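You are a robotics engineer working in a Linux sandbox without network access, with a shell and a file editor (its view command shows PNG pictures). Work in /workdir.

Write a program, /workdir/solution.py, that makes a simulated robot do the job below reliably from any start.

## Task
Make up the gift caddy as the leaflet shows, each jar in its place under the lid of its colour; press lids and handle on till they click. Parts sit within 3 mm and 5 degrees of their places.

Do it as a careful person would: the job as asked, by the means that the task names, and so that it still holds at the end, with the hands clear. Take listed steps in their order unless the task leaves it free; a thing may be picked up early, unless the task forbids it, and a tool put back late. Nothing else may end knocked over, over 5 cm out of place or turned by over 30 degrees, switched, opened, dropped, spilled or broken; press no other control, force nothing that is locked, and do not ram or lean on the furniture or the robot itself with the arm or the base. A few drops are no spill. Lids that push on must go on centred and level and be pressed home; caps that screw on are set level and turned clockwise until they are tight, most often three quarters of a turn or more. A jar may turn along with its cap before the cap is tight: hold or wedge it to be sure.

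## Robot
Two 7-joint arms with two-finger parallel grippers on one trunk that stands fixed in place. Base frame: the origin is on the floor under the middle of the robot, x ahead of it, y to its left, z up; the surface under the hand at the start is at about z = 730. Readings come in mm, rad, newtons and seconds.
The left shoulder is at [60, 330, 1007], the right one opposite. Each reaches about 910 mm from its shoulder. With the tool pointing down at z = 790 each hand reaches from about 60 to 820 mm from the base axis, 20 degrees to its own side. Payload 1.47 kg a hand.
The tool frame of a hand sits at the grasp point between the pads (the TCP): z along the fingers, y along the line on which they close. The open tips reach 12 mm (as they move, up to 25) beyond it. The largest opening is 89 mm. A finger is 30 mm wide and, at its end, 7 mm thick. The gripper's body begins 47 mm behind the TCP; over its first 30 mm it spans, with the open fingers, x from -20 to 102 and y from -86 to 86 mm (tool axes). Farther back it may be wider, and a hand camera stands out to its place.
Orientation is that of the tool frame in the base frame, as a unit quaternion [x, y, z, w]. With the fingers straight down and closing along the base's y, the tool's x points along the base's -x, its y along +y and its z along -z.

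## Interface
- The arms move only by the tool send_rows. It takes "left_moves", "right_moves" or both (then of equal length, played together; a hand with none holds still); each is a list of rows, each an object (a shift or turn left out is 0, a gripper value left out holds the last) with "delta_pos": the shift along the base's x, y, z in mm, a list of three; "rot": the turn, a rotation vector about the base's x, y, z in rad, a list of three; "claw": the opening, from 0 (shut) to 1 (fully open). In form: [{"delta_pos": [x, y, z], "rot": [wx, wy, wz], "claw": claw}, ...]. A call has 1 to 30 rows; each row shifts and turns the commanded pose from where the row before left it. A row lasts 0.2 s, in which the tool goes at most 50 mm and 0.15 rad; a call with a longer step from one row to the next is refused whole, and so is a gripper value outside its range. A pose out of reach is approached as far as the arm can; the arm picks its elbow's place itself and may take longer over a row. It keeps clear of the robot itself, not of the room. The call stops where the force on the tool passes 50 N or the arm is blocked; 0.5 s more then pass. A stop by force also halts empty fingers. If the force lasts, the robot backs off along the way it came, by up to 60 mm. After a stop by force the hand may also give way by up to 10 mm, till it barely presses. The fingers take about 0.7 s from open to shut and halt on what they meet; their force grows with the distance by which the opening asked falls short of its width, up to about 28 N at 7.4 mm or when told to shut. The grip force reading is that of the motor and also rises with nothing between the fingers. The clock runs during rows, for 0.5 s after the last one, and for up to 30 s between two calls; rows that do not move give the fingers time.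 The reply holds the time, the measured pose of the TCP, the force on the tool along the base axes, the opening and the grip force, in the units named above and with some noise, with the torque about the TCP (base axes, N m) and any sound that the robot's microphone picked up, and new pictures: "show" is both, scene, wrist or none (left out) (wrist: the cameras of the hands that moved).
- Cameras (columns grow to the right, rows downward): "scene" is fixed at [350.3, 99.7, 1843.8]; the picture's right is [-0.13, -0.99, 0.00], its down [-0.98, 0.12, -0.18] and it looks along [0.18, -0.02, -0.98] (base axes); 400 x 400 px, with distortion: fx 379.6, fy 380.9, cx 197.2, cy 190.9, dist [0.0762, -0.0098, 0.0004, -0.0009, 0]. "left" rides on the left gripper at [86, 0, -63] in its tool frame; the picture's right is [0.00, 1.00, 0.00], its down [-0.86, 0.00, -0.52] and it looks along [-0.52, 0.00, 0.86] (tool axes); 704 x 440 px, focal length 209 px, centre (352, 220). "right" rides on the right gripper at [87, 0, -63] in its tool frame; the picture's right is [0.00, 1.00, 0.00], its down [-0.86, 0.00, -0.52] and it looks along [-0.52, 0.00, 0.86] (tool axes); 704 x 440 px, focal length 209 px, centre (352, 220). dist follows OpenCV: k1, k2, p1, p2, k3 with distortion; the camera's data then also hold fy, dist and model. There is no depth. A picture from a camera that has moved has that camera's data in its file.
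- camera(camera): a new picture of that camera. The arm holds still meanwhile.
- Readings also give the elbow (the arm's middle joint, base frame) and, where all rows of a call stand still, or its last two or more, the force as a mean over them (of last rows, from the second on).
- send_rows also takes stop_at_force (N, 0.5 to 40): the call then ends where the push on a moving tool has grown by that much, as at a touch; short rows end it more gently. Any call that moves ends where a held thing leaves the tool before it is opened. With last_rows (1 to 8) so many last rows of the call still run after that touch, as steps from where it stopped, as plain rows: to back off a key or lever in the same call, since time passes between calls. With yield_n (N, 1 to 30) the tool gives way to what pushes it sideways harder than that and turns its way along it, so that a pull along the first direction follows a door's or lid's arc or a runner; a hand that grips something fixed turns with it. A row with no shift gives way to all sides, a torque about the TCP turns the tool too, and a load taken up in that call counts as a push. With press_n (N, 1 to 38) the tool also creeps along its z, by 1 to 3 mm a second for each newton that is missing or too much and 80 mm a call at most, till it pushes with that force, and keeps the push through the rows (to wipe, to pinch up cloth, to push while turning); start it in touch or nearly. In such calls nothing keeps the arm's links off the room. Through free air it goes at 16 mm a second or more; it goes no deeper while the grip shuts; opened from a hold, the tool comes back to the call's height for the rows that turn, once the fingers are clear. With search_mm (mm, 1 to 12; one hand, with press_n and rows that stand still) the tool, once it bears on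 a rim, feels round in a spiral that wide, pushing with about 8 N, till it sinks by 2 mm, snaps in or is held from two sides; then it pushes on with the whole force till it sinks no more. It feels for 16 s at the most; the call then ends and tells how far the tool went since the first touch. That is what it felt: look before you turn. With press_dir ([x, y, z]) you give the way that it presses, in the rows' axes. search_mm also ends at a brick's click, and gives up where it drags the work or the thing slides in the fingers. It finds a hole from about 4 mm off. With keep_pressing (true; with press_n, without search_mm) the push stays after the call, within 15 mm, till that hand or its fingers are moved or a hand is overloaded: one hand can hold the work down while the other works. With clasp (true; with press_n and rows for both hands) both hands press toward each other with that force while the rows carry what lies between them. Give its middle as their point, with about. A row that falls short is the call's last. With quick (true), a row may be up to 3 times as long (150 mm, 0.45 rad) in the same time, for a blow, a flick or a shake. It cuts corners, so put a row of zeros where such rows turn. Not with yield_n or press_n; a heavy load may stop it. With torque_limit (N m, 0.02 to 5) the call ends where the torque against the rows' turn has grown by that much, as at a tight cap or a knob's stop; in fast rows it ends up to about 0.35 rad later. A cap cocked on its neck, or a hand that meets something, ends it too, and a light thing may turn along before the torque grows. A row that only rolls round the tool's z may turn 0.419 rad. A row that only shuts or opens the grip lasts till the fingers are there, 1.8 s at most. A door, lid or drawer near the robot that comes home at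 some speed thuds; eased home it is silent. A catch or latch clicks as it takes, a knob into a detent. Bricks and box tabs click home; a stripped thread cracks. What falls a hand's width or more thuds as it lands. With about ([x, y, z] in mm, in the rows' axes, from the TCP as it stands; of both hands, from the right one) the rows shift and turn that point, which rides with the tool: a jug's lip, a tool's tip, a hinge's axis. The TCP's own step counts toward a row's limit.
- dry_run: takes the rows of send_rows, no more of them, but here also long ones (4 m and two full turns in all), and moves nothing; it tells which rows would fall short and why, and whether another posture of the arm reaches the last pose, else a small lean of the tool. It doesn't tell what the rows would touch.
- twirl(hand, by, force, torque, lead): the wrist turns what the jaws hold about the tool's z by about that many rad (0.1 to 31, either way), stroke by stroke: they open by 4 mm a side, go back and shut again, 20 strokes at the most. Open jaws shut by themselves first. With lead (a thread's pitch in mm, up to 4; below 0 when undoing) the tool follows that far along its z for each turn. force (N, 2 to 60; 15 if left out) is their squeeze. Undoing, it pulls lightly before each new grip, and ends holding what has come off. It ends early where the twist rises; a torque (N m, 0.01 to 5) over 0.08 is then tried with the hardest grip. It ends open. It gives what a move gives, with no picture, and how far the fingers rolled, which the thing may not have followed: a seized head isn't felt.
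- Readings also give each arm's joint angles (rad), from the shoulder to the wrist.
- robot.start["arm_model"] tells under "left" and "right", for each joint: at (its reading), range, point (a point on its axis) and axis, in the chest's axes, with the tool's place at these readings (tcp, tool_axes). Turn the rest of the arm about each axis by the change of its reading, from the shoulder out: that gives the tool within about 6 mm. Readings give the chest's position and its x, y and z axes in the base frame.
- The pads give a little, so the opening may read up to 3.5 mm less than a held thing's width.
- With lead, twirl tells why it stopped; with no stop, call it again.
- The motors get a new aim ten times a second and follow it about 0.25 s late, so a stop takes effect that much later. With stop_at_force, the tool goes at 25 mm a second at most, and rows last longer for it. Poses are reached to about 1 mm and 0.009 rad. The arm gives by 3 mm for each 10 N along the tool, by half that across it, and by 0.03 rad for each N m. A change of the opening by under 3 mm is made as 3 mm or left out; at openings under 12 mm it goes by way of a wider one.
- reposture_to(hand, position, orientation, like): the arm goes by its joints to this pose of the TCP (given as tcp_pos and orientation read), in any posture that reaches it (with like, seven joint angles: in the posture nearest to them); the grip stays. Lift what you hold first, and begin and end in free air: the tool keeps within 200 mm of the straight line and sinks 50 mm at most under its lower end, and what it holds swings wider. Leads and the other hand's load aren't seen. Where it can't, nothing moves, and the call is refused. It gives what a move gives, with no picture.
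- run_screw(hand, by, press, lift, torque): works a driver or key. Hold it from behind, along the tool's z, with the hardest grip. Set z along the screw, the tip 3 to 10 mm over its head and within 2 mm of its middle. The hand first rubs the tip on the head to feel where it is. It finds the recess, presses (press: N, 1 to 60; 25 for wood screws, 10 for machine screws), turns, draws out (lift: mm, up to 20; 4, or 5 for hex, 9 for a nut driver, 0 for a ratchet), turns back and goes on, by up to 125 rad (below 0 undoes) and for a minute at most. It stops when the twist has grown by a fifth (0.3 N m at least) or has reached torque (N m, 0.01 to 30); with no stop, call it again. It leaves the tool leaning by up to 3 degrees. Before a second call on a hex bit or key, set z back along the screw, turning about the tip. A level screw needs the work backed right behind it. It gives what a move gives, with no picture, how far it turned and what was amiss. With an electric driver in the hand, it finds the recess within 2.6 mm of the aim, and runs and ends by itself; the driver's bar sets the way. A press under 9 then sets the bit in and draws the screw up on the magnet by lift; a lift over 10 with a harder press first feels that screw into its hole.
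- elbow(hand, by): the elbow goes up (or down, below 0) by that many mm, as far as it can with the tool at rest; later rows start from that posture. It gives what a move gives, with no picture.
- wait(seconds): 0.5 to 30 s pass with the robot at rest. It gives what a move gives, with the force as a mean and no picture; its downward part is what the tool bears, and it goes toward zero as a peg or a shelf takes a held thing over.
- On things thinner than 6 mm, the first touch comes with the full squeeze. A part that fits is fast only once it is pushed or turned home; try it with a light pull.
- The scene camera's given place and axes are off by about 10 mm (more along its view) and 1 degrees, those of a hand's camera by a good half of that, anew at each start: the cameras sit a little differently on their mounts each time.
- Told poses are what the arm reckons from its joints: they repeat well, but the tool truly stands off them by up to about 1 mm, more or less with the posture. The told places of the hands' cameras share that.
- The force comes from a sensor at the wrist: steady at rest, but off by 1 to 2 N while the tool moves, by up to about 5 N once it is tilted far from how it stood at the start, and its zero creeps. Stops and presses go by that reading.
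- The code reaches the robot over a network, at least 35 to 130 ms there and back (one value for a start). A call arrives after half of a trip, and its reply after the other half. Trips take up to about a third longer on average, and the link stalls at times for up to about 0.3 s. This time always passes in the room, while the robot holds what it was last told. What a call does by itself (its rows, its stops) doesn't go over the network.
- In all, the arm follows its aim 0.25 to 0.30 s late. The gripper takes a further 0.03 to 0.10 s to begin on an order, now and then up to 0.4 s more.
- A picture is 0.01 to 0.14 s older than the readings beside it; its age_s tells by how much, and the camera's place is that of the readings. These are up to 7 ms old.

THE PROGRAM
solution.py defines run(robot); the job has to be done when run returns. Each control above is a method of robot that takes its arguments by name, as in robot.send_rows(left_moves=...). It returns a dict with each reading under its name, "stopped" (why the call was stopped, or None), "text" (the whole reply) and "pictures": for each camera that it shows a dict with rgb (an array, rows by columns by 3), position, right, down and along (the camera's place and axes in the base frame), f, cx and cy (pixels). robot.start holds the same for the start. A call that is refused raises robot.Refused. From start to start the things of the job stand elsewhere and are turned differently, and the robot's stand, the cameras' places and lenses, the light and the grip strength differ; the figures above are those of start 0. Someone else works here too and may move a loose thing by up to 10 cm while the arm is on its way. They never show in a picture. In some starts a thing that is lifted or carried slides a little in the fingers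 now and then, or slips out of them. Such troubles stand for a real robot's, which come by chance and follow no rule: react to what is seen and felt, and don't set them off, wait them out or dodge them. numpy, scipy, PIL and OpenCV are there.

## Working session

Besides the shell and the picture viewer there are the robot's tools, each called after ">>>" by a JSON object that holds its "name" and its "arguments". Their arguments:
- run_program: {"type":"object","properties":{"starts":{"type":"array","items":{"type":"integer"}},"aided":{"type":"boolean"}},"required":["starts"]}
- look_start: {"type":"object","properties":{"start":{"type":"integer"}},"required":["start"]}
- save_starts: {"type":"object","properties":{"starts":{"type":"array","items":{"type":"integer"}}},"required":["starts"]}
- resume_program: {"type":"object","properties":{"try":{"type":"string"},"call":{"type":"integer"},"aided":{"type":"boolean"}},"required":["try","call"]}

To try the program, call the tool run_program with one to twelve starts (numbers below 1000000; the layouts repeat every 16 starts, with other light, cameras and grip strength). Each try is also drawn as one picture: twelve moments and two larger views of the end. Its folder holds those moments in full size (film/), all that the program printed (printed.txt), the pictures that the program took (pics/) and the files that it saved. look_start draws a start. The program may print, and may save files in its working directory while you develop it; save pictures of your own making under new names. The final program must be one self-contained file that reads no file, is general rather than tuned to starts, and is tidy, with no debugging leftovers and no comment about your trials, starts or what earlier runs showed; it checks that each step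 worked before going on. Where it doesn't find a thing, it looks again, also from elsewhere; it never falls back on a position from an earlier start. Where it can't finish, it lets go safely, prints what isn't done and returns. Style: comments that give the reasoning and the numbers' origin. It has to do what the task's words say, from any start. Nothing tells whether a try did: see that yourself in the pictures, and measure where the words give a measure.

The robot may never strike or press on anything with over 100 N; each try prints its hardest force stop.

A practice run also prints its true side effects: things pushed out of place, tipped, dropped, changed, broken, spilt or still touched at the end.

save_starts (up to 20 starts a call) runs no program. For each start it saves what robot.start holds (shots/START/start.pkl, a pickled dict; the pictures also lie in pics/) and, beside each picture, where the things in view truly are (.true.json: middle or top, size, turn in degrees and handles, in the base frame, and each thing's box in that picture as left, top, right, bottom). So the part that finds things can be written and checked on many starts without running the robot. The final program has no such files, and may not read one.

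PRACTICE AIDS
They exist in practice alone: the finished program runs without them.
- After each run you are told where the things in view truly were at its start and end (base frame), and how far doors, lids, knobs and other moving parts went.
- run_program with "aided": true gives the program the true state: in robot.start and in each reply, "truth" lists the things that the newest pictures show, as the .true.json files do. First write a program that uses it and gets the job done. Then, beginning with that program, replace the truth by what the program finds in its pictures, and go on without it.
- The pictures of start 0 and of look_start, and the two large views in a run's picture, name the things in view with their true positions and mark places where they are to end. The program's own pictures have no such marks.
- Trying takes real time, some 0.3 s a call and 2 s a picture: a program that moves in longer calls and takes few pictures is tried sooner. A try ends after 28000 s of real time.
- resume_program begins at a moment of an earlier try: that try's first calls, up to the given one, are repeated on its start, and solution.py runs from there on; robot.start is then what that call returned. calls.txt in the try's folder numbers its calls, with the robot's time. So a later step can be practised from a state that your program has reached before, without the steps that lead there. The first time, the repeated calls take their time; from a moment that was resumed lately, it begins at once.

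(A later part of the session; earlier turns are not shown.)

```bash
cd /workdir && cat src/62_reading.py src/65_things.py src/70_arm.py
```

```text
# ---------------------------------------------------------------- reading the pictures

# For each colour, with the table taken as white: its hue in degrees (red 0, green 120), how far that
# may be off, and the saturation that sets it apart from the wood. The dividers' pale wood has a hue
# of 36, more where it is overexposed; the caddy's dark wood has 26.
COLOURS = dict(red=(1, 20, 0.4), orange=(23, 20, 0.6), yellow=(50, 20, 0.55), green=(124, 20, 0.2),
               blue=(-140, 20, 0.2), pink=(-28, 20, 0.2), pale=(50, 18, 0.13))


def white_of(view):
    """The colour of the table in this view; most of it is bare."""
    spots = np.array(list(itertools.product(range(330, 850, 20), range(-450, 450, 20), [TABLE])))
    return np.median(lookup(view.smooth, view.project(spots[view.shows(spots)])), axis=0)


def tint(colours):
    """Colours as complex numbers: the angle is the hue, the size the saturation."""
    return colours @ np.exp(2j * np.pi / 3 * np.arange(3)) / (colours.max(axis=-1) + 1e-6)


def tint_at(paint, T, views, solids):
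    """The prevailing tint of a thing's paint at T; a patch counts only in the views that see it,
    and not just edge-on."""
    points, facing = carry(T, paint[:, :3]), unit(paint[:, 3:]) @ T[:3, :3].T
    tints = np.concatenate([
        tint(lookup(view.smooth, view.project(points)) / white_of(view))[
            view.shows(points, solids) & ((unit(view.eye - points) * facing).sum(axis=1) > 0.2)] for view in views])
    return np.median(tints.real) + 1j * np.median(tints.imag) if len(tints) else 0j


def mismatch(found, colour):
    """Below 1 if a tint passes for that colour; a nearly grey one passes for none."""
    hue, slack, _ = COLOURS[colour]
    return abs(wrapped(np.degrees(np.angle(found)) - hue)) / slack + 4 * (abs(found) < 0.14)


class Silhouette:
    """Tells where a thing of one colour lies, however it has fallen: where its paint covers the most
    pixels of that colour in the views, and the fewest others. What known solids hide doesn't count,
    nor does the colour where it may be that of another thing (each given by its points)."""

    def __init__(self, paint, colour, views, solids, alike):
        self.middle = paint[:, :3].mean(axis=0)
        self.rng, self.views, self.maps = np.random.default_rng(0), views, []
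        self.paint = self.rng.permutation(paint - (*self.middle, 0, 0, 0)).astype(np.float32)
        for view in views:
            tints = tint(cv2.GaussianBlur(view.smooth, (0, 0), 0.6) / white_of(view))
            has = (mismatch(tints, colour) < 1) & (np.abs(tints) > COLOURS[colour][2])
            own = np.ones(has.shape, np.float32)
            for points in alike:
                cv2.fillConvexPoly(own, cv2.convexHull(view.project(points).clip(-2000, 2000).astype(np.int32)), 0)
            self.maps.append(np.dstack([has * cv2.erode(own, None), ~has, view.depths(solids) * view.clear]))

    def covers(self, places, turns, blur=0.5, patches=None):
        """The score of each pose of the thing's middle. On blurred pictures a thin thing would drown
        in its surroundings, so these count the less against it."""
        points, facing = (self.paint[:patches, i:i + 3] @ turns.as_matrix().swapaxes(1, 2) for i in (0, 3))
        places[:, 2] = np.maximum(places[:, 2], TABLE - points[..., 2].min(axis=1))
        points, total = points + places[:, None], 0
        for view, (pro, contra, depths) in zip(self.views, (layers.transpose(2, 0, 1) for layers in self.maps)):
            votes = cv2.GaussianBlur(pro - contra / (1 + blur), (0, 0), blur)
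            votes, depths = lookup(np.dstack([votes, depths]), view.project(points)).transpose(2, 0, 1)
            sight = view.eye - points
            far = np.linalg.norm(sight, axis=2)
            total += (votes * (far < depths + 3) * (facing * sight).sum(axis=2).clip(0) / far ** 3).sum(axis=1)
        return total

    def score(self, T):
        return self.covers(carry(T, [self.middle]), Rotation.from_matrix([T[:3, :3]]))[0]

    def search(self, low, high):
        """The best poses over a part of the table. Random poses climb by random steps, at first on
        blurred pictures and with few patches; the steps shrink, and the worse poses drop out."""
        spots = self.rng.uniform((*low, TABLE), (*high, TABLE + 100), (int(np.prod(np.subtract(high, low))), 3))
        likely = sum(lookup(layers[..., 0] * view.clear, view.project(spots)) for view, layers in zip(self.views, self.maps))
        places, turns = spots[np.argsort(-likely)[:4000]], Rotation.random(4000, self.rng)
        keep, levers = np.argsort(-self.covers(places, turns, 5, 80)), self.paint[:, :3].std(axis=0) @ (1 - np.eye(3))
        for count, reach in zip(np.geomspace(120, 6, 24).astype(int), np.geomspace(20, 2, 24)):
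            tries = np.repeat(keep[:count], 32)
            # Each pose also competes as it is.
            steps = self.rng.normal(size=(len(tries), 6)) * reach * self.rng.random((len(tries), 6)) ** 2
            steps[::32] = 0
            turns = turns[tries]
            places, turns = places[tries] + turns.apply(steps[:, :3]), turns * Rotation.from_rotvec(steps[:, 3:] / levers)
            scores = self.covers(places, turns, reach / 4, 9000 // count).reshape(count, -1)
            keep = (32 * np.arange(count) + scores.argmax(axis=1))[np.argsort(-scores.max(axis=1))]
        return [pose(places[i] - turns[i].apply(self.middle), turns[i].as_matrix()) for i in keep]


def pocket_sign(T, views):
    """Above 0 if the caddy at T has its pocket on its -x side, where it breaks the even look of
    the wall's foot (by 30 % and more; shadows alone make 10 %). 0 if that side is not in view."""
    spots = carry(T, list(itertools.product((-79, -82.5, -85), (-80, -60, 60, 80, -25, -8, 8, 25), [20])))
    changes = []
    for view in views:
        if view.shows(spots, CADDY.at(T)).all():
            beside, pocket = lookup(view.smooth, view.project(spots)).reshape(3, 2, 4, 3).mean(axis=2).swapaxes(0, 1)
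            changes.append(np.linalg.norm(pocket - beside) / np.linalg.norm(beside) - 0.2)
    return np.median(changes) if changes else 0.0


def pattern_sign(spots, facing, views):
    """Above 0 if a patch shows a pattern: its brightness then varies by over 10 %, that of a plain
    one by under 5 %. 0 if it is not in view."""
    greys = [lookup(view.smooth, view.project(spots)).sum(axis=1) for view in views
             if unit(view.eye - spots[0]) @ facing > 0.25 and view.shows(spots).all()]
    return np.median([grey.std() / grey.mean() - 0.07 for grey in greys]) if greys else 0.0


def print_sign(T, views):
    """Above 0 if the card at T has its print on its -y face."""
    return pattern_sign(carry(T, list(itertools.product(range(-28, 29, 2), [-2], range(22, 62, 2)))), -T[:3, 1], views)


def notch_sign(shape, T, views):
    """The higher, the better the views bear out a divider with its notches where T has them."""
    return fit(shape, T, views, dict(x=0.5))[1]


def foot_sign(T, views):
    """Above 0 if a lying jar's foot is where T has it; the crackers show through it."""
    return pattern_sign(carry(T, list(itertools.product([0], range(-20, 21, 2), range(4, 16, 2)))), UP, views)


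def find_leaflet(points, views, near):
    """The leaflet's pose: the steep plane that holds most of the room's points around `near`."""
    points = points[(points[:, 2] > TABLE + 35) & (np.linalg.norm(points[:, :2] - near[:2], axis=1) < 380)]
    a, b, c = points[np.random.default_rng(0).integers(len(points), size=(3, 400))]
    normals = unit(np.cross(b - a, c - a))
    close = np.abs(normals @ points.T - (normals * a).sum(axis=1, keepdims=True)) < 4
    steep = np.linalg.norm(normals[:, :2], axis=1) > 0.7
    points = points[close[np.argmax(close.sum(axis=1) * steep)]]
    middle = points.mean(axis=0)
    back = np.linalg.svd(points - middle, full_matrices=False)[2][2]
    back = back * np.sign(back[0])
    across = unit(np.cross(back, UP))
    rising = np.cross(across, back)
    foot = middle - rising * (middle[2] - TABLE) / rising[2]
    foot = foot + across * np.mean(np.percentile((points - foot) @ across, (2, 98)))
    return fit(LEAFLET, pose(foot, np.c_[across, back, rising]), views, dict(x=70))[0]


def find_wall(plan):
    """The wall, which stands just beyond the long straight edge of the table on the left."""
    along_x = plan.edges(TABLE).real.mean(axis=1) * (plan.places[:, 0, 1] > 400)
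    edge = plan.places[np.argmax(along_x), 0, 1] if along_x.max() > 0.25 else plan.places[-1, 0, 1]
    return box((-500, 1500), (edge + 18, edge + 300), (0, 2000))


class Clutter:
    """Whatever else lies on the table: the places where no view sees the bare top though no known
    thing hides it. It serves as a solid of a finger's length in height."""

    T, reach, TOP = pose(), np.inf, TABLE + 45

    def __init__(self, plan, known):
        bare = np.zeros(plan.size[::-1], bool)
        for view in plan.views:
            colours, weight = plan.laid(view, TABLE)
            colours = colours / white_of(view)
            bare |= (weight > 0.05) & (np.abs(tint(colours)) < 0.15) & (colours.max(axis=2) > 0.4)
        spots = np.c_[plan.places[~bare], np.full((~bare).sum(), TABLE + 2)]
        hidden = ~np.any([view.shows(spots, known) for view in plan.views], axis=0)
        bare[~bare] = hidden | (np.min([solid.distance(spots) for solid in known], axis=0) < 8)
        bare = cv2.morphologyEx(bare.astype(np.uint8), cv2.MORPH_CLOSE, np.ones((3, 3)))
        self.corner, self.room = plan.corner, cv2.distanceTransform(bare, cv2.DIST_L2, 5) * plan.CELL

    def distance(self, points):
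        return np.hypot(lookup(self.room, (points[:, :2] - self.corner) / Plan.CELL), np.maximum(points[:, 2] - self.TOP, 0))


# ---------------------------------------------------------------- kinds of things

@dataclasses.dataclass
class Kind:
    shape: Shape
    levels: tuple               # heights of the level edges by which it is searched for
    width: int                  # between the pads
    gaps: tuple = ()            # the opening to come with, and the one to let go with
    grasps: list = ()           # the tool's poses in its frame
    turns: list = (pose(),)     # the turns that leave it the same
    leans: list = (pose(),)     # how it may give way when it is gripped
    half: float = 0.0           # of a flat part: half its length
    paint: np.ndarray = None    # the patches that show its colour
    faintest: float = 0.25      # the least support with which it counts as seen, just where it is expected
    sign: object = None         # tells from the views if a pose is right, rather than that pose flipped
    flip: np.ndarray = None
    fallen: "Kind" = None       # what it is when it has fallen over
    lies: np.ndarray = None     # of a fallen kind: its axes when it lies flat
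    sink: float = 0.0           # how far the tips press on beyond the grasp, to feel the table

    @property
    def is_round(self):
        return len(self.turns) > 2

    def when(self, T):
        """The kind that it is in this pose."""
        return self.fallen if self.fallen and tilt_of(T) > 55 else self

    def as_gripped(self, T):
        """The poses that it may take as the pads close on it; if it leans, they also straighten it."""
        ways = [T @ lean for lean in self.leans]
        if self.lies is None and tilt_of(T) > 8:
            axis, pivot = unit(np.cross(T[:3, 2], UP)), carry(T, 0.75 * self.levels[0] * UP)
            ways += [swung(axis, share * min(tilt_of(T), 30), pivot) @ T for share in (0.5, 1)]
        return ways

    def right_way(self, T, views):
        return max(T, T @ self.flip, key=lambda T: self.sign(T, views)) if self.sign else T


ANY_WAY = [standing(0, 0, 0, yaw) for yaw in range(-180, 180, 15)]
ROUND_TILTS = (-16, -8, 0, 8, 15, 22, 30, 38, 46, 53, 60)
BOTH_WAYS = [pose(), standing(0, 0, 0, 180)]


def pinches(offsets, levels, tilts, width, yaws=(0,)):
    return [pinch(x, level, yaw, tilt, width) for x, level, tilt, yaw in itertools.product(offsets, levels, tilts, yaws)]


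# The fingers lean to reach far. On a jar they stay 2 mm above the caddy's rim, on a lid 2 mm above
# the table. A short divider is taken beside its middle, where the long one will cross it; the card
# near an end, so that the finger behind it finds room between two lids.
JARS = Kind(JAR, (JAR_HEIGHT, *BAND), 54, (78, 64), pinches([0], [RIM - FLOOR + 2], (*ROUND_TILTS, 67), 54),
            ANY_WAY, paint=cylinder(JAR_RADIUS + 0.3, *BAND).coat(4, (0, 1)))
LIDS = Kind(LID, (12.8,), 58, (80, 68), pinches([0], [2], ROUND_TILTS, 58),
            ANY_WAY, paint=cylinder(28.5, 0, LID_HEIGHT).coat(4))
LONG, SHORT = (
    Kind(shape, (40,), 4, (28, 20), pinches(offsets, (10, 20), (0, 12, 24, 36, 46), 4), BOTH_WAYS, half=half,
         paint=shape.solids[0].coat(4))
    for shape, offsets, half in ((LONG_DIVIDER, (0, -58, 58), 105), (SHORT_DIVIDER, (-26, 26), 69)))
CARDS = Kind(CARD, (68,), 3, (24, 13), pinches((-28, 28), [58], (0,), 3, (0, 180)),
             leans=[swung(X, lean, 63 * UP) for lean in (0, -6, -10, -13, 6, 10, 13)], half=35,
             sign=print_sign, flip=BOTH_WAYS[1])
HANDLES = Kind(HANDLE, (BAR,), 16, (50, 40), pinches((0, -25), [BAR - 19], (0, 15, 30, 45, 55, 65, 72), 16), BOTH_WAYS, half=123,
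               paint=np.vstack([solid.coat(8) for solid in HANDLE.solids]))
CADDIES = Kind(CADDY, (RIM,), 6, (30, 26), [standing(0, 0, 0, yaw) @ pose(109 * Y) @ grasp for yaw in (0, 180)
                                            for grasp in pinches((-34, 34), [18], (-8, -4, 0, 4, 8), 6, (0, 180))], half=134,
               faintest=0.45, sign=pocket_sign, flip=BOTH_WAYS[1])


def can_fall(kind, lies, where, grasps, **changes):
    """Tells how a kind is taken when it has fallen over; the grasps count from a height on its own axis."""
    kind.fallen = dataclasses.replace(kind, **dict(
        dict(lies=lies, levels=(), turns=[pose()], grasps=[pose(where * UP, lies.T) @ grasp for grasp in grasps]), **changes))


# A divider on its face is pinched by its long edges, beside where the other hand will take it over.
# That would buckle the card, so the card is taken up only where it still stands or leans.
for divider, offsets in ((LONG, (-88, -42, 42, 88)), (SHORT, (-52, -20, 20, 52))):
    can_fall(divider, spin(X, 90), 20, [pose(axes=spin(X, roll)) @ grasp for roll in (0, -14, 14, -28, 28) for grasp in pinches(
        offsets, -20 * np.sin(np.radians(abs(roll))) + np.array([-0.8, 0.5]), (0,), 40, (0, 180))],
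        width=40, gaps=(53, 53), sink=2.5, flip=swung(X, 180, 20 * UP), sign=functools.partial(notch_sign, divider.shape))
can_fall(HANDLES, spin(X, 90), BAR, pinches((-25, 25), [-5], (0, 15, 30), 16, (0, 180)), gaps=(36, 36))
can_fall(JARS, spin(Y, 90), 38, pinches((0, -12), [-15], (0, -10, -20, -32, -44, 15, 30), 54, (0, 180)), shape=LYING_JAR, gaps=(74, 68),
         sign=foot_sign, flip=swung(X, 180, np.mean(BAND) * UP))
can_fall(LIDS, spin(X, 180), LID_HEIGHT, pinches([0], [2], (38, 50, 62), 58), turns=ANY_WAY)


class Thing:
    """A part of the kit. It stands by itself, or rides with a parent: a hand, the caddy, a jar."""

    def __init__(self, name, kind, seat=None, colour=None):
        self.name, self.seat, self.colour = name, seat, colour
        self.kind = self.upright_kind = kind
        self.parent, self.local, self.origin = None, None, None
        self.lost = self.doubted = self.done = False

    @property
    def pose(self):
        return self.parent.pose @ self.local if self.parent else self.local

    def put(self, T, parent=None):
        self.parent, self.local = parent, inverse(parent.pose) @ T if parent else T

    def solids(self):
        return self.kind.shape.at(self.pose)


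# ---------------------------------------------------------------- one arm

class Trouble(Exception):
    """A step did not work out."""


class Impasse(Trouble):
    """A step can't be done, so that trying it again is of no use."""


class Arm:
    """Moves one arm and keeps its latest readings. Every move starts from the measured pose, so
    what a stop or a sagging load did to the commanded pose never adds up."""

    FARTHEST, NEAREST = 637.0, 215.0     # shoulder to wrist, with some bend left in the elbow

    def __init__(self, robot, side):
        self.robot, self.side, self.sign = robot, side, 1 if side == "left" else -1
        self.linkage = Linkage(robot.start, side)
        self.rest = pose((350, self.sign * 320, 980), tool_axes(0, 10))
        self.rest_joints = next(self.linkage.postures(self.rest))
        self.load, self.clicked = None, False
        self.read(robot.start)
        self.idle_force = self.force
        told = robot.start["pictures"][side]
        axes = Rotation.from_matrix(np.c_[told["right"], told["down"], told["along"]]).as_matrix()
        self.mount = inverse(self.pose) @ pose(told["position"], axes)

    def read(self, reply):
        own = {key[len(self.side) + 1:]: value for key, value in reply.items() if key.startswith(self.side + "_")}
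        self.pose = pose(own["tcp_pos"], Rotation.from_quat(own["orientation"]).as_matrix())
        self.force, self.joints = np.array(own["force"]), np.array(own["joint angles"])
        self.opening, self.stopped = own["opening"], reply["stopped"]
        self.clicked |= "snap" in (reply.get("heard") or "")

    def send(self, rows, **options):
        for first in range(0, len(rows), 30):
            reply = self.robot.send_rows(**{self.side + "_moves": rows[first:first + 30]}, **options)
            self.read(reply)
            if self.stopped:
                break
        return reply

    def move(self, *goals, step=35.0, guard=None):
        """Goes straight from pose to pose, `step` mm a row; with a guard (N) only until it feels
        that much. Tells whether it went the whole way."""
        if all(steps_between(self.pose, goal, 2.5) == 1 for goal in goals) and not guard:
            return True
        rows = []
        for A, B in zip((self.pose, *goals), goals):
            count = steps_between(A, B, step)
            rows += [dict(delta_pos=list((B - A)[:3, 3] / count), rot=list(turn_between(A, B) / count))] * count
        self.send(rows, **({"stop_at_force": guard} if guard else {}))
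        return not self.stopped

    def swing(self, goal, joints):
        """Goes by the joints, which also puts the elbow in its place. Tells whether it got there."""
        try:
            self.read(self.robot.reposture_to(hand=self.side, position=list(goal[:3, 3]), like=list(joints),
                                              orientation=list(Rotation.from_matrix(goal[:3, :3]).as_quat())))
        except self.robot.Refused:
            return False
        return not self.stopped

    def grip(self, opening):
        if abs(opening - self.opening) > 1.5:
            self.send([dict(claw=min(1.0, opening / WIDE_OPEN))])

    def press(self, most, deepest):
        """Pushes straight down until it hears a click (True), or feels `most` N or has sunk by
        `deepest` mm (False), and eases off again.

        The arm gives about 1 mm for each newton, mostly at its shoulder. So the push is made as a
        turn about the shoulder, and what still pulls sideways is taken out from step to step;
        otherwise the hand would drag the work along."""
        anchor, lever = self.pose, self.pose[:3, 3] - self.linkage.shoulder
        turn = 3.5 * np.cross(UP, lever) / (lever[:2] @ lever[:2])
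        total = np.r_[-(self.force - self.idle_force)[2] * UP, 0, 0, 0]
        while not self.clicked and total[2] > -2 * most - deepest:
            push, off = self.force - self.idle_force, (anchor - self.pose)[:3, 3]
            if push[2] > most or off[2] > deepest:
                break
            shift = np.cross(turn, lever) + (0.7 * off + 0.12 * push) * (1, 1, 0)
            self.send([dict(delta_pos=list(shift), rot=list(turn))])
            total += np.r_[shift, turn]
            dbg("   press", self.force - self.idle_force, (self.pose - anchor)[:3, 3], self.clicked)
            if self.stopped:
                return self.clicked     # a stop eases off by itself
        self.send([dict(delta_pos=list(-total[:3] / 4), rot=list(-total[3:] / 4))] * 4)
        return self.clicked

    def picture(self):
        # A picture is up to 0.14 s older than its readings, so the hand first comes to rest.
        reply = self.send([dict(delta_pos=[0, 0, 0])] * 2, show="wrist")
        self.idle_force = self.force
        return reply["pictures"][self.side]

    def view(self, picture, tool, hidden_by=()):
        own = [solid.placed(tool) for solid in fingers(self.opening) + HAND_BODY[:1]]
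        return View(picture, tool @ self.mount, own + list(hidden_by))

    def reaches(self, T, spare=0):
        return self.NEAREST + spare < self.linkage.stretch(T) < self.FARTHEST - spare

    def bearing(self, place):
        """The direction (degrees) from the shoulder to a place."""
        out = place - self.linkage.shoulder
        return np.degrees(np.arctan2(out[1], out[0]))

    def bends(self, joints):
        """The arm's course from shoulder to hand as rows of point and radius, as the cameras see
        it. The housings of elbow and wrist stand out along their axes, to the arm's own side."""
        T, points, axes = self.linkage.forward(joints)
        elbow, wrist, out = points[3], points[5], self.sign * axes
        forearm = out[4] * np.sign(out[4] @ (wrist - elbow))
        return np.array([(*points[1], 62), (*elbow, 60), (*(elbow + 78 * out[3]), 66),
                         (*(wrist - 275 * forearm + 65 * out[3]), 48), (*(wrist - 250 * forearm), 48),
                         (*(wrist - 165 * forearm), 42), (*(wrist + 62 * out[5]), 42), (*wrist, 44),
                         (*carry(T, -self.linkage.wrist_back * UP), 44), (*carry(T, -170 * UP), 44)])

    def links(self, joints):
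        """The arm as a string of balls, no more than 35 mm apart."""
        bends = self.bends(joints)
        return np.vstack([np.linspace(a, b, int(np.linalg.norm(b - a) / 35) + 2) for a, b in zip(bends, bends[1:])])

    def hand(self, T=None):
        return [solid.placed(self.pose if T is None else T) for solid in fingers(self.opening) + HAND_BODY + [HAND_CAMERA]]

    def solids(self, at_rest=False):
        T, joints = (self.rest, self.rest_joints) if at_rest else (self.pose, self.joints)
        bends = self.bends(joints)
        return self.hand(T) + [tube(a[3] + 10, a[:3], b[:3]) for a, b in zip(bends, bends[1:])]

    def skin(self, slide=0):
        """The hand with what it holds, in the tool frame; the load also as if it had slid down."""
        held = [carry(inverse(self.pose) @ raised(self.load.pose, -by), self.load.kind.shape.skin)
                for by in {0, slide} if self.load]
        return np.vstack([hand_skin(round(self.opening))] + held)
```

```bash
cd /workdir && cat src/75_table.py src/80_planning.py
```

```text
# ---------------------------------------------------------------- what stands where

# The leaflet's plan of the jars, back row first and from left to right, in the caddy's frame.
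CELLS = dict(red=(36, 72), yellow=(36, 0), green=(36, -72), pink=(-36, 72), blue=(-36, 0), orange=(-36, -72))
LID_HOME = 60.0         # a closed lid's underside above the jar's
LIDS_TOP = FLOOR + LID_HOME + LID_HEIGHT
CARD_FALL = 8.0         # the card slides the last mm by itself, where the lids leave no room for a finger
HANDLE_HOME = 10.0

# Where the left camera goes to see the table (place, yaw, tilt, roll); the right one mirrors it.
# The turns about all three axes are what reveals the camera's mount.
SURVEY = [((560, 250, 1090), 0, 30, 0), ((700, 260, 1060), 0, 48, 0), ((620, 100, 1070), -45, 25, 15),
          ((520, 120, 1050), -90, 10, 0), ((560, 330, 1050), 55, 15, -15), ((480, 200, 1080), -20, 38, -18),
          ((600, 60, 1020), -10, 5, 0)]
TOP = (270, -620), (1010, 720)      # the corners of the part of the table that is searched

TUMBLING = dict(x=4, y=4, z=4, roll=8, pitch=4, yaw=4)      # the spans of a fit in all freedoms
SURE = 0.4              # a fit's support from which on the thing counts as seen


def overviews(arm, offset=(0, 0, 0)):
    """The tool's poses for a look over the table."""
    return [pose(np.add(place, offset) * (1, arm.sign, 1) - axes @ CAMERA_AT, axes) for place, yaw, tilt, roll in SURVEY
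            for axes in [tool_axes(arm.sign * yaw, tilt, arm.sign * roll)]]


def search(plan, shape, base, levels, yaws, count):
    """The likeliest poses of a shape, each fitted to the views, with its support; best first."""
    spans = dict(x=5, y=5, yaw=3) if len(yaws) > 1 else dict(x=5, y=5)
    found = [fit(shape, T, plan.views, spans) for T in plan.places_for(shape, base, levels, yaws, count)]
    return sorted(found, key=lambda pair: -pair[1])


class Table:
    """The arms, the kit and all that is in their way."""

    def __init__(self, robot):
        self.robot, self.arms = robot, [Arm(robot, "left"), Arm(robot, "right")]
        self.caddy = Thing("caddy", CADDIES)
        self.dividers = [Thing("long divider", LONG, standing(0, 0, FLOOR, 90), "pale"),
                         Thing("first short divider", SHORT, standing(0, 36, FLOOR), "pale"),
                         Thing("second short divider", SHORT, standing(0, -36, FLOOR), "pale")]
        self.jars = [Thing(f"{colour} jar", JARS, standing(*cell, FLOOR), colour) for colour, cell in CELLS.items()]
        self.lids = [Thing(f"{jar.colour} lid", LIDS, raised(jar.seat, LID_HOME), jar.colour) for jar in self.jars]
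        self.card = Thing("card", CARDS, standing(-78.5, 0, POCKET_FLOOR + CARD_FALL, -90))
        self.handle = Thing("handle", HANDLES, standing(0, 0, HANDLE_HOME, 90), "red")
        self.parts = [*self.dividers, *self.jars, *self.lids, self.card, self.handle]
        self.fixtures, self.ground = [], []

    def other(self, arm):
        return self.arms[arm is self.arms[0]]

    def solids(self, *but):
        """All that is known to stand there, but for some things and whatever rides with them."""
        things = [thing for thing in [self.caddy] + self.parts
                  if thing.local is not None and thing not in but and thing.parent not in but]
        return self.fixtures + [solid for thing in things for solid in thing.solids()]

    def obstacles(self, arm, *but, other_rests=False):
        return self.solids(arm, *but) + self.other(arm).solids(other_rests) + self.ground

    def look(self, arm):
        return arm.view(arm.picture(), arm.pose, self.other(arm).hand())

    def survey(self):
        """Finds the cameras' mounts and everything on the table; if need be, from more places."""
        views, points = [], []
        # The left elbow may begin right next to the wall; that way it only draws away from it.
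        left = self.arms[0]
        T, joints = left.linkage.leaned(left.joints, 12)
        if joints is not None:
            left.swing(T, joints)
        for arm in self.arms[::-1]:
            arm.swing(arm.rest, arm.rest_joints)
            arm.grip(WIDE_OPEN)
        for offset in ((0, 0, 0), (-70, -30, -20)):
            for arm in self.arms:
                pictures, tools = [], []
                for T in overviews(arm, offset):
                    if any(arm.swing(T, joints) for joints in arm.linkage.postures(T)):
                        pictures.append(arm.picture())
                        tools.append(arm.pose)
                arm.swing(arm.rest, arm.rest_joints)
                arm.mount, seen = calibrate(pictures, tools, arm.mount)
                points.append(seen)
                views += [arm.view(picture, tool) for picture, tool in zip(pictures, tools)]
            plan = Plan(views, *TOP)
            missing = self.identify(plan)
            if not missing:
                self.fixtures += LEAFLET.at(find_leaflet(np.vstack(points), views, self.caddy.pose[:3, 3]))
                self.add_wall(find_wall(plan))
                self.ground = [Clutter(plan, self.solids()), box((200, 1200), (-1500, 1500), (TABLE - 40, TABLE))]
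                return
        raise Trouble("can't find the " + ", ".join(missing))

    def add_wall(self, wall):
        self.fixtures.append(wall)
        for arm in self.arms:
            arm.linkage.leftmost = wall.T[1, 3] - wall.half[1] - 170

    def identify(self, plan):
        """Finds the kit in a plan of the whole table, and tells what is missing."""
        views, base, missing = plan.views, TABLE + STAND_FLOOR, []
        for thing in self.jars + self.lids:
            thing.local = None

        def best(name, shape, *how):
            T, support = (search(plan, shape, *how) or [(pose(), 0)])[0]
            dbg(name, T[:3, 3], round(yaw_of(T), 1), round(support, 2))
            if support < SURE + 0.05:
                missing.append(name)
            return T

        self.caddy.put(CADDIES.right_way(best("caddy", CADDY, TABLE, (RIM,), range(0, 180, 3), 3), views))
        # A flat part alone looks like any straight edge, so each is searched for with its stand.
        filled = sum((shape.moved(slot) for shape, slot in RACK_SLOTS), RACK)
        rack = best("dividers", filled, base, (40, -2), range(0, 360, 3), 3)
        for divider, (shape, slot) in zip(self.dividers, RACK_SLOTS):
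            divider.put(fit(shape, rack @ slot, views, dict(x=8, y=2, yaw=1))[0])
        card = best("card", CARD + CARD_STAND, base, (68, 14.5, -4), range(0, 180, 6), 12)
        self.card.put(CARDS.right_way(card, views))
        self.handle.put(best("handle", HANDLE + HANDLE_STAND, base, (BAR, 35.5, -2), range(0, 180, 3), 3))
        self.fixtures = RACK.at(rack) + CARD_STAND.at(card) + HANDLE_STAND.at(self.handle.pose)
        for things in (self.jars, self.lids):
            kind = things[0].kind
            found = [T for T, support in search(plan, kind.shape, TABLE, kind.levels, (0,), 16)
                     if support > SURE and self.has_room(kind.shape, T)]
            tints = [tint_at(kind.paint, T, views, kind.shape.at(T)) for T in found]
            errors = np.array([[mismatch(tint, thing.colour) for tint in tints] for thing in things])
            named = {i: j for i, j in zip(*linear_sum_assignment(errors)) if errors[i, j] < 1}
            for i, thing in enumerate(things):
                if i in named:
                    thing.put(found[named[i]])
                else:
                    missing.append(thing.name)
            dbg([(thing.colour, *thing.pose[:2, 3].round().astype(int).tolist()) for thing in things if thing.local is not None])
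        return missing

    def fitted(self, thing, views, spans, frame=None, guess=None, kind=None):
        """A thing's pose as new views show it, and its support. The fit starts from its known pose
        and the spans count in a level frame there, unless others are given."""
        guess = thing.pose if guess is None else guess
        frame = standing(*guess[:3, 3], yaw_of(guess)) if frame is None else frame
        local = inverse(frame) @ guess
        riders = [solid for part in self.parts if part.parent is thing for solid in part.kind.shape.at(guess @ part.local)]
        T, support = fit((kind or thing.kind).shape.moved(local), frame, views, spans, self.solids(thing) + riders)
        return T @ local, support

    def refit(self, thing, views, spans):
        """Corrects a thing's pose from new views, and tells whether they bear it out."""
        T, support = self.fitted(thing, views, spans)
        dbg(f"  fit {thing.name}: {support:.2f}", (T - thing.pose)[:3, 3], np.degrees(turn_between(thing.pose, T)), truth=(thing, T))
        # Faint edges, such as a clear jar's from above, will do if they are just where expected.
        seen = support > thing.kind.faintest and (support > SURE or np.linalg.norm((T - thing.pose)[:3, 3]) < 2)
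        if seen:
            thing.put(T, thing.parent)
        return seen

    def has_room(self, shape, T, *but):
        """Whether a shape at T is a thing of its own, and not some known thing seen again: a clear
        jar's foot looks much like a lid, and the caddy's wall like a divider."""
        points = carry(T, shape.skin[:, :3])
        return np.median(np.min([solid.distance(points) for solid in self.solids(*but)], axis=0)) > 5

    def has_colour(self, thing, kind, T, views):
        """Whether the views show a thing's colour where they would if it stood at T."""
        return mismatch(tint_at(kind.paint, T, views, kind.shape.at(T) + self.solids(thing)), thing.colour) < 1

    def sightings(self, thing, views, guesses, spans, astray):
        """Support and pose for those guesses at a thing that the views bear out."""
        def possible(T):
            return (not thing.colour or self.has_colour(thing, kind, T, views)) and self.has_room(kind.shape, T, thing, *astray)

        for T in guesses:
            kind = thing.upright_kind.when(T)
            if possible(T):
                for _ in range(2):
                    T, support = self.fitted(thing, views, spans, T @ pose(kind.shape.edges[:, :3].mean(axis=0)), T, kind)
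                dbg("  candidate", thing.name, T[:3, 3], T[:3, 2], round(support, 2), truth=(thing, T))
                if support > SURE and possible(T):
                    yield support, kind.right_way(T, views)

    def standing_still(self, thing, plan, astray):
        """The sightings of a thing that has only been moved."""
        kind, base = thing.upright_kind, (thing.pose if thing.origin is None else thing.origin)[2, 3]
        guesses = plan.places_for(kind.shape, base, kind.levels, (0,) if kind.is_round else range(0, 180, 3), 40)
        return list(self.sightings(thing, plan.views, guesses, dict(x=6, y=6, yaw=4), astray))

    def tumbled(self, thing, plan, astray):
        """The sightings of a thing that may have fallen in any way. Its colour doesn't tell up from
        down. Since these fits are free to tilt, they count a little less, and less still where they
        leave some of the colour uncovered."""
        # The crackers in the jars are as pale as the dividers.
        alike = [carry(part.pose, part.kind.shape.skin[:, :3]) for part in self.parts if part is not thing
                 and (part.colour == thing.colour or thing in self.dividers and part in self.jars)]
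        outline = Silhouette(thing.kind.paint, thing.colour, plan.views, self.solids(thing, *astray), alike)
        guesses = outline.search(plan.corner, plan.places[-1, -1])
        most = max(1e-6, outline.score(guesses[0]))
        guesses += [T @ swung(X, 180, outline.middle) for T in guesses]
        dbg("  scores", [round(outline.score(T) / most, 2) for T in guesses[:6]])
        return [(support - 1.08 + outline.score(T) / most, T)
                for support, T in self.sightings(thing, plan.views, guesses, TUMBLING, astray)]

    def locate(self, thing, plan, *astray):
        """Finds a thing in a plan, and tells whether it did."""
        found = [] if thing in self.dividers else self.standing_still(thing, plan, astray)
        if thing.colour and not any(merit > SURE + 0.15 for merit, _ in found):
            found += self.tumbled(thing, plan, astray)
        dbg("  merits", sorted(round(merit, 2) for merit, _ in found))
        if found:
            T = max(found, key=lambda seen: seen[0])[1]
            thing.kind = thing.upright_kind.when(T)
            thing.put(T)
        return bool(found)


# ---------------------------------------------------------------- planning

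RISE = 45.0     # things are reached and left by at least this much of straight way up
SLIDE = 20.0    # about as far as a thing can slide down between the pads and still be held
HOVER = SLIDE + 8       # how far above its surroundings a load waits for the last look


def strain(arm, T, opening, obstacles, spare):
    """How awkward it is for the hand to come straight down to T; infinite if it can't, with some
    mm and degrees to spare."""
    twist = abs(wrapped(yaw_of(T) - arm.bearing(T[:3, 3])))
    lean = 180 - tilt_of(T)
    # The last joint turns by 172 degrees either way; a leaning hand's camera meets the arm sooner.
    if twist + spare > (168 if lean < 10 else 133) or not (arm.reaches(T, spare) and arm.reaches(backed(T, RISE), spare)):
        return np.inf
    gap = 12.0
    for height in (0, 15, RISE):
        gap = clearance(carry(backed(T, height), hand_skin(opening)), obstacles, gap)
        if gap < 0.1 + spare / 3:
            return np.inf
    return 14 / gap + twist / 45 + lean / 12 + max(0, arm.linkage.stretch(raised(T, RISE)) - 590) / 10


def easiest(arm, poses, grasp, opening, obstacles, count, spare=3):
    """The easiest few of a thing's poses at which the hand can hold it by this grasp, with their strain."""
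    rated = sorted(((strain(arm, T @ grasp, opening, obstacles, spare), T) for T in poses), key=lambda pair: pair[0])
    fitting = ((cost, T) for cost, T in rated if cost < np.inf
               and any(clearance(arm.links(q), obstacles) > spare for q in arm.linkage.postures(T @ grasp)))
    return list(itertools.islice(fitting, count))


def can_close(T, kind, obstacles):
    """Whether nothing else stands between the fingers when they come to grip a thing."""
    return all(clearance(carry(T, hand_skin(opening)), obstacles, 1) > 0 for opening in range(kind.width, kind.gaps[0], 6))


def drawn_in(arm, T, by=0):
    """T, drawn toward the table's front middle by some mm, or as far as the arm's reach demands."""
    inward = unit(np.r_[300 - T[0, 3], -T[1, 3], 0])
    return shifted(T, inward * max(by, 1.3 * (arm.linkage.stretch(T) + 2 - arm.FARTHEST)))


def straight(arm, joints, *poses):
    """The joints every 25 mm on a straight way from pose to pose; None if the arm can't follow."""
    way = [joints]
    for A, B in zip(poses, poses[1:]):
        for share in np.linspace(0, 1, steps_between(A, B, 25) + 1)[1:]:
            way.append(arm.linkage.follow(way[-1], between(A, B, share)))
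            if way[-1] is None:
                return None
    return way


@dataclasses.dataclass
class Way:
    up: list                # the poses up to where the hand crosses over
    down: list              # the poses from where it has crossed
    joints: np.ndarray      # the arm's joints when it has crossed
    swings: bool            # whether it crosses by the joints rather than in a straight line


def route(arm, joints, start, goal, skin, obstacles, swings, then=(), like=None):
    """The lowest clear way from start to goal that goes up, across and down, and from which the arm
    can go straight on to some further poses; None if there is none. A swing by the joints gets more
    room, since its way is less exactly known, and must keep a load upright; it ends in a posture
    like the given joints, else in one of the usual ones."""
    margin = 22 if swings else 9

    def tools(way):
        return [arm.linkage.forward(q)[0] for q in way]

    def gap(way):
        return min(clearance(carry(T, skin), obstacles) for T in tools(way))

    def room(way):
        return min(clearance(arm.links(q), obstacles) for q in way)

    def crossings(q, A, B):
        if not swings:
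            yield straight(arm, q, A, B)
            return
        for end in arm.linkage.postures(B) if like is None else (straight(arm, like, goal, B) or [])[-1:]:
            way = list(np.linspace(q, end, int(np.abs(end - q).max() / 0.04) + 2))
            if not arm.load or all(T[2, :3] @ start[2, :3] > 0.93 for T in tools(way)):
                yield way

    for inset, rise in itertools.product((0, 60, 130), (0, 15, 30, 50, 75, 100, 130, 165, 200, 240)):
        level = min(start[2, 3], goal[2, 3]) + rise
        up, down = ([raised(T, min(RISE, height)), drawn_in(arm, raised(T, height), inset)]
                    for T in (start, goal) for height in [max(0, level - T[2, 3])])
        if min(clearance(carry(T, skin), obstacles) for T in (up[1], down[1])) < margin:
            continue
        lifting = straight(arm, joints, start, up[0])
        rising = lifting and straight(arm, lifting[-1], *up)
        for crossing in crossings(rising[-1], up[1], down[1]) if rising else ():
            sinking = crossing and gap(crossing) > margin - 2 and straight(arm, crossing[-1], down[1], down[0])
            ending = sinking and straight(arm, sinking[-1], down[0], goal, *then)
            if (ending and gap(rising[1:] + sinking) > 0
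                    and room(lifting + rising + crossing + sinking + ending) > min(0, room([joints]) - 2)):
                return Way(up, [down[1], down[0], goal], crossing[-1], swings)
    return None


@dataclasses.dataclass
class Choice:
    """How to take a thing."""
    arm: Arm
    grasp: np.ndarray       # the tool's pose in the thing's frame ...
    turn: np.ndarray        # ... after this turn of the thing, which leaves it the same
    joints: np.ndarray      # the posture in which the arm comes above it
    goal: np.ndarray        # the pose that it can then be brought to


def outlook(target, bearing, slope, distance):
    """The tool's pose from which its camera sees the target along a bearing, at `slope` degrees
    from straight down. The target then shows in the upper half of the picture, clear of the fingers."""
    ray, axes = tool_axes(bearing, slope)[:, 2], tool_axes(bearing, slope + 8)
    return pose(target - distance * ray - axes @ CAMERA_AT, axes)


def outlooks(arm, target, aside):
    """Poses for a look at a target from some degrees aside, the steepest and nearest first."""
    return [outlook(target, arm.bearing(target) + aside * share, slope, distance)
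            for share in (1, 0.5) for slope in (15, 28, 40) for distance in (290, 350)]
```

```bash
cd /workdir && sed -n 1,290p src/90_job.py
```

```text
# ---------------------------------------------------------------- the job

class Job(Table):

    # ------------------------------------------------------------ getting about

    def way_to(self, arm, goal, then=(), like=None, styles=None):
        """An empty hand rather swings, which also sets its posture. A full one rather goes straight,
        and if it can, high enough for a load that slides."""
        obstacles = self.obstacles(arm)
        ways = (route(arm, arm.joints, arm.pose, goal, arm.skin(slide), obstacles, swings, then, like)
                for slide in ((SLIDE, 0) if arm.load else (0,)) for swings in styles or (not arm.load, bool(arm.load)))
        return next(filter(None, ways), None)

    def travel(self, arm, way):
        if not way:
            raise Trouble(f"the {arm.side} hand has no clear way")
        if not way.swings:
            arm.move(*way.up, *way.down)
        elif arm.move(*way.up) and arm.swing(way.down[0], way.joints):
            arm.move(*way.down[1:])
        elif not arm.stopped:
            # The robot has refused the swing.
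            return self.travel(arm, self.way_to(arm, way.down[-1], styles=[False]))
        if arm.load:
            self.check_hold(arm)
        if arm.stopped or steps_between(arm.pose, way.down[-1], 12) > 1:
            raise Trouble(f"the {arm.side} hand didn't get there: {arm.stopped or 'out of reach'}")

    def retire(self, arm):
        """Takes an arm to its resting place; if the other one is in its way, that one goes first."""
        if np.linalg.norm((arm.pose - arm.rest)[:3, 3]) > 10:
            way, other = self.way_to(arm, arm.rest), self.other(arm)
            if not way:
                self.travel(other, self.way_to(other, other.rest))
            self.travel(arm, way or self.way_to(arm, arm.rest))

    def visit(self, arm, poses):
        """Takes the empty hand to the first of the poses that it can get to, and looks."""
        obstacles = self.obstacles(arm)
        for T in poses:
            if arm.reaches(T) and clearance(carry(T, hand_skin(89)), obstacles) > 25:
                way = self.way_to(arm, T)
                if way:
                    self.travel(arm, way)
                    arm.grip(WIDE_OPEN)
                    return [self.look(arm)]
        return []

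    def watch(self, arm, thing):
        """Has the free hand look at what the other one holds, from beside its fingers."""
        T, blind = thing.pose, self.other(arm).hand() + self.solids(thing)
        points = carry(T, thing.kind.shape.edges[::6, :3])
        target = points.mean(axis=0) - 25 * UP

        def merit(tool):
            eye = carry(tool, CAMERA_AT)
            seen = ~np.any([solid.hides(eye, points) for solid in blind], axis=0)
            return seen.mean() * (0.3 + abs(unit(target - eye) @ thing.parent.pose[:3, 1])) / np.linalg.norm(target - eye) * (eye[2] - TABLE) ** 0.5

        bearings = arm.bearing(target) + np.arange(-60, 61, 15)
        poses = [outlook(target, *how) for how in itertools.product(bearings, (35, 45, 55), (230, 290))]
        return self.visit(arm, sorted(poses, key=merit, reverse=True))

    def find_again(self, thing):
        """Searches for a thing around its last place, from several sides, and then all over the table."""
        dbg("find again", thing.name)
        last = thing.pose[:3, 3]
        free = sorted((arm for arm in self.arms if not arm.load), key=lambda arm: np.linalg.norm(last - arm.linkage.shoulder))
        views = []
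        for arm, everywhere in [(free[0], False)] + [(arm, True) for arm in free]:
            if len(free) == 2:
                self.retire(self.other(arm))
            for poses in [[T] for T in overviews(arm)] if everywhere else [outlooks(arm, last, aside) for aside in (0, -50, 50)]:
                views += self.visit(arm, poses)
            plan = Plan(views, *TOP) if everywhere else Plan(views, last[:2] - 250, last[:2] + 250)
            # What falls may have pushed its neighbours away.
            for part in self.jars + self.lids:
                if (part is not thing and not part.parent and np.linalg.norm(part.pose[:3, 3] - last) < 220
                        and self.fitted(part, views, dict(x=4, y=4))[1] < part.kind.faintest):
                    self.locate(part, plan, thing)
            if self.locate(thing, plan):
                thing.lost = False
                return
        raise Trouble(f"can't find the {thing.name}")

    # ------------------------------------------------------------ taking and leaving

    def check_hold(self, arm):
        thing = arm.load
        if arm.opening < 0.5 * thing.kind.width:
            # The arm stops about half a second after a thing has left it.
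            place = thing.pose[:2, 3] + np.clip((thing.origin - thing.pose)[:2, 3], -70, 70)
            thing.put(pose((*place, thing.origin[2, 3]), thing.origin[:3, :3]))
            arm.load, thing.kind, thing.lost = None, thing.upright_kind, True
            raise Trouble(f"the {thing.name} slipped out of the fingers")

    def choose(self, thing, start, goals, arms=None, kind=None):
        """How a thing is most easily taken at the start and put at one of the goals; None if it
        can't be. In a tight spot a round thing is also tried from the sides between the usual ones."""
        kind, arms = kind or thing.kind, arms or [arm for arm in self.arms if not arm.load]
        tries = (self.best_choice(thing, kind, arms, start, goals, aside) for aside in ((0, 5, -5) if kind.is_round else (0,)))
        return next(filter(None, tries), None)

    def best_choice(self, thing, kind, arms, start, goals, aside):
        options = []
        poses = [T @ standing(0, 0, 0, aside) @ turn for T in kind.as_gripped(start) for turn in kind.turns]
        for arm in arms:
            # The other arm will go out of the way, unless it still holds the thing.
            before, after = (self.obstacles(arm, thing, other_rests=rests) for rests in (not self.other(arm).load, True))
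            for grasp in kind.grasps:
                takes = [(cost, T) for cost, T in easiest(arm, poses, grasp, kind.gaps[0], before, 3)
                         if can_close(T @ grasp, kind, before)]
                puts = takes and easiest(arm, [goal @ turn for goal in goals for turn in kind.turns], grasp, kind.gaps[1], after, 3)
                # A grasp is the safer the deeper, the nearer the middle and the more square-on it is.
                risk = np.linalg.norm(grasp[:3, 3]) / 8 + 40 * (1 - np.abs(grasp[:3, 1]).max())
                options += [(a + b + risk + np.linalg.norm(turn_between(A, B)) / 2, arm, before, after, grasp, A, B)
                            for a, A in takes for b, B in puts]
        for cost, arm, before, after, grasp, A, B in sorted(options, key=lambda option: option[0])[:12]:
            above, over = backed(A @ grasp, RISE), raised(B @ grasp, RISE)
            loaded = np.vstack([hand_skin(kind.width), carry(inverse(grasp), kind.shape.skin)])
            # Either the arm begins in a usual posture, or in that which leads to one at the goal.
            backward = (way[-1] for q in itertools.islice(arm.linkage.postures(over), 1)
                        for way in [straight(arm, q, over, above)] if way)
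            for joints in itertools.chain(itertools.islice(arm.linkage.postures(above), 2), backward):
                if (route(arm, joints, above, over, loaded, after, False, [B @ grasp]) and
                        route(arm, arm.rest_joints, arm.rest, above, hand_skin(kind.gaps[0]), before, True, [A @ grasp], joints)):
                    dbg(f"{thing.name}: {arm.side} cost {cost:.1f} tilt {180 - tilt_of(A @ grasp):.0f} x {grasp[0, 3]:.0f}",
                        f"yaw {yaw_of(A @ grasp):.0f} -> {yaw_of(B @ grasp):.0f}", joints)
                    return Choice(arm, grasp, inverse(start) @ A, joints, B)
        return None

    def free_spots(self, thing):
        """Some bare places in the front of the table with room for the fingers, the handiest first."""
        spots = np.array(list(itertools.product(range(400, 701, 30), range(-270, 391, 30), [TABLE + 8])))
        room = np.min([solid.distance(spots) for solid in self.solids(thing) + self.ground[:1]], axis=0)
        # Half way to the caddy both arms are likely to reach it.
        aim = (thing.pose + 2 * self.caddy.pose)[:3, 3] / 3 * (0.75, 1, 1)
        spots = sorted(spots[room > max(62, thing.kind.half + 10)], key=lambda spot: np.linalg.norm(spot - aim))
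        return [standing(x, y, TABLE) for x, y, _ in spots[:30:3]]

    def move_aside(self, thing, suits):
        """Sets a loose thing down on a bare spot that suits; tells whether there was a way."""
        kind = thing.kind
        if thing.parent or not (kind.is_round or kind.lies is not None):
            return False
        rest = pose() if kind.lies is None else kind.shape.resting(kind.lies)
        for spot in self.free_spots(thing):
            goals = [spot @ turn @ rest for turn in ([pose()] if kind.is_round else ANY_WAY[::3])]
            for choice in filter(None, (self.choose(thing, thing.pose, [goal]) for goal in goals)):
                if suits(choice.goal):
                    self.take(thing, choice)
                    self.set_down(choice.arm, choice.goal, kind)
                    return True
        return False

    def make_room(self, thing):
        """Takes the nearest neighbour away that can be: a short divider may go in before its twin,
        a jar or lid goes to a bare spot. Tells whether there was one."""
        skin = carry(thing.pose, thing.kind.shape.skin)
        gaps = {part: clearance(skin, part.solids(), 90) for part in self.parts if part is not thing and not part.parent}
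        for part in sorted((part for part in gaps if gaps[part] < 90), key=gaps.get):
            if part.kind is thing.upright_kind is SHORT:
                self.install(part)
                return True
            if self.move_aside(part, lambda T: clearance(skin, part.kind.shape.at(T), 100) == 100):
                return True
        return False

    def take_by(self, thing, method, failure):
        """Takes a thing by the choice that the method gives for its pose. Where there is none, the
        thing is first set down where there is one, or else its neighbours are taken away."""
        for _ in range(4):
            choice = method(thing.pose)
            if choice:
                self.take(thing, choice)
                return choice
            if not (self.move_aside(thing, method) or self.make_room(thing)):
                break
        raise Impasse(failure)

    def set_upright(self, thing):
        """Takes up a thing that has fallen over. A jar is stood on a bare spot. Anything else is
        held upright in mid-air, for the other hand to take it over."""
        failure = f"no hand can set the {thing.name} upright"
        if thing.upright_kind is JARS:
            choice = self.take_by(thing, lambda start: self.choose(
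                thing, start, [spot @ turn for spot in self.free_spots(thing)[:4] for turn in ANY_WAY]), failure)
            return self.set_down(choice.arm, choice.goal, JARS)
        goals = [standing(x, y, TABLE + 170) @ turn for x, y in ((480, 0), (480, 90), (540, 40))
                 for turn in ([pose()] if thing.kind.is_round else ANY_WAY[::2])]
        givers = [arm for arm in self.arms if self.choose(thing, goals[0], [self.seat_of(thing)], [self.other(arm)], thing.upright_kind)]
        choice = self.take_by(thing, lambda start: givers and self.choose(thing, start, goals, givers), failure)
        self.travel(choice.arm, self.way_to(choice.arm, choice.goal @ inverse(thing.local)))
        views = [self.look(choice.arm)] + self.watch(self.other(choice.arm), thing)
        self.refit(thing, views, dict(x=4, y=4, z=4, roll=8, pitch=4, yaw=3))

    def fetch(self, thing):
        """Takes a thing so that it can go to its place."""
        if thing.kind is not thing.upright_kind and not thing.parent:
            self.set_upright(thing)
        self.take_by(thing, lambda start: self.choose(thing, start, [self.seat_of(thing)], kind=thing.upright_kind),
                     f"no hand can take the {thing.name} to its place")

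    def set_down(self, arm, spot, kind):
        """Puts the load on the table, where it is then of that kind."""
        thing = arm.load
        spot = spot @ self.hover(arm, spot, spot[2, 3] - TABLE + 30)
        if self.lower(arm, spot) > 10:
            raise Trouble(f"something is in the way of the {thing.name}")
        self.let_go(arm, None)
        thing.kind = kind
        thing.put(pose((*thing.pose[:2, 3], spot[2, 3]), spot[:3, :3]))
        thing.lost = not self.refit(thing, [self.look(arm)], dict(x=8, y=8, yaw=3))

    def take(self, thing, choice):
        arm, grasp, turn, giver = choice.arm, choice.grasp, choice.turn, self.other(choice.arm)
        kind = thing.upright_kind if giver.load else thing.kind
        if not giver.load:
            self.retire(giver)
        arm.grip(kind.gaps[0])
        T = thing.pose @ turn @ grasp
        approach = functools.partial(self.way_to, arm, backed(T, RISE), [T], choice.joints)
        way = approach(styles=[True])
        if not way:
            self.retire(arm)
        self.travel(arm, way or approach())
        spans = dict(x=8, y=8) if kind.is_round else dict(x=8, y=6, yaw=2)
        if not self.refit(thing, [self.look(arm)], spans) and not giver.load:
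            thing.lost = True
            raise Trouble(f"the {thing.name} has been moved")
        T, above = thing.pose @ turn @ grasp, arm.pose
        arrived = arm.move(backed(T, RISE - 5), backed(T, -kind.sink), step=5, guard=4)
        arrived = arrived or np.linalg.norm((T - arm.pose)[:3, 3]) < 2
        if arrived:
            arm.grip(0)
        if not arrived or abs(arm.opening - kind.width) > min(3.5, kind.width / 2):
            dbg("  no grip", arm.opening, arm.stopped, (T - arm.pose)[:3, 3])
            arm.grip(kind.gaps[0])
            arm.move(above)
            raise Trouble(f"the fingers missed the {thing.name}")
        # The pads centre it between them and square it up; along them it stays where it stood.
        slip = (inverse(arm.pose) @ T)[:3, 3] * (1, 0, 1)
        if giver.load:
            giver.load = None
            giver.grip(thing.kind.gaps[1])
            giver.move(giver.pose @ pose(-2 * RISE * UP), step=15)
            self.retire(giver)
        elif tilt_of(thing.pose) < 5:
            thing.origin = thing.pose
        thing.parent, thing.local, thing.kind, thing.doubted = arm, pose(slip) @ inverse(grasp), kind, False
        arm.load, arm.clicked = thing, False
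        dbg("  gripped", arm.opening, slip, arm.force - arm.idle_force)
        if not kind.is_round and not arm.move(backed(arm.pose, 15), step=5, guard=20):
            dbg("  stuck", arm.force - arm.idle_force)
            self.check_hold(arm)
            self.let_go(arm, None)
            raise Trouble(f"the {thing.name} sticks in its stand")

    def let_go(self, arm, parent):
        thing = arm.load
        thing.put(thing.pose, parent)
        arm.load = None
        arm.grip(thing.kind.gaps[1])
        arm.move(backed(arm.pose, RISE), step=15)

    def hover(self, arm, goal, height, back=0):
        """Brings the load above its goal, its underside at that height over the table and, if
        wished, a little back so that it hides less. Gives the turn of the goal that it chose."""
        thing = arm.load
        grasp, kind = inverse(thing.local), thing.kind
        puts = easiest(arm, [goal @ turn for turn in kind.turns], grasp, kind.gaps[1], self.obstacles(arm), 6, spare=0)
        puts.sort(key=lambda put: put[0] + np.linalg.norm(turn_between(thing.pose, put[1])) / 2)
        for _, T in puts:
            above = drawn_in(arm, shifted(T, (TABLE + height - T[2, 3]) * UP - back * T[:3, 0]) @ grasp)
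            way = self.way_to(arm, above, [T @ grasp])
            if way:
                self.travel(arm, way)
                return inverse(goal) @ T
        raise Trouble(f"the {thing.name} can't be brought to its place")

    def in_hand(self, arm, views):
        """The load's pose as the views show it, and whether it has slid between the pads. That
        counts only where it fits the pictures clearly better than the grasp as it was made."""
        thing = arm.load
        pads = arm.pose @ pose((0, 0, tip_length(thing.kind.width) - 8))
        kept = self.fitted(thing, views, dict(x=3, z=4, pitch=3), pads)
        slid = max((self.fitted(thing, views, dict(x=7, z=7, pitch=7), pads, raised(thing.pose, -by))
```

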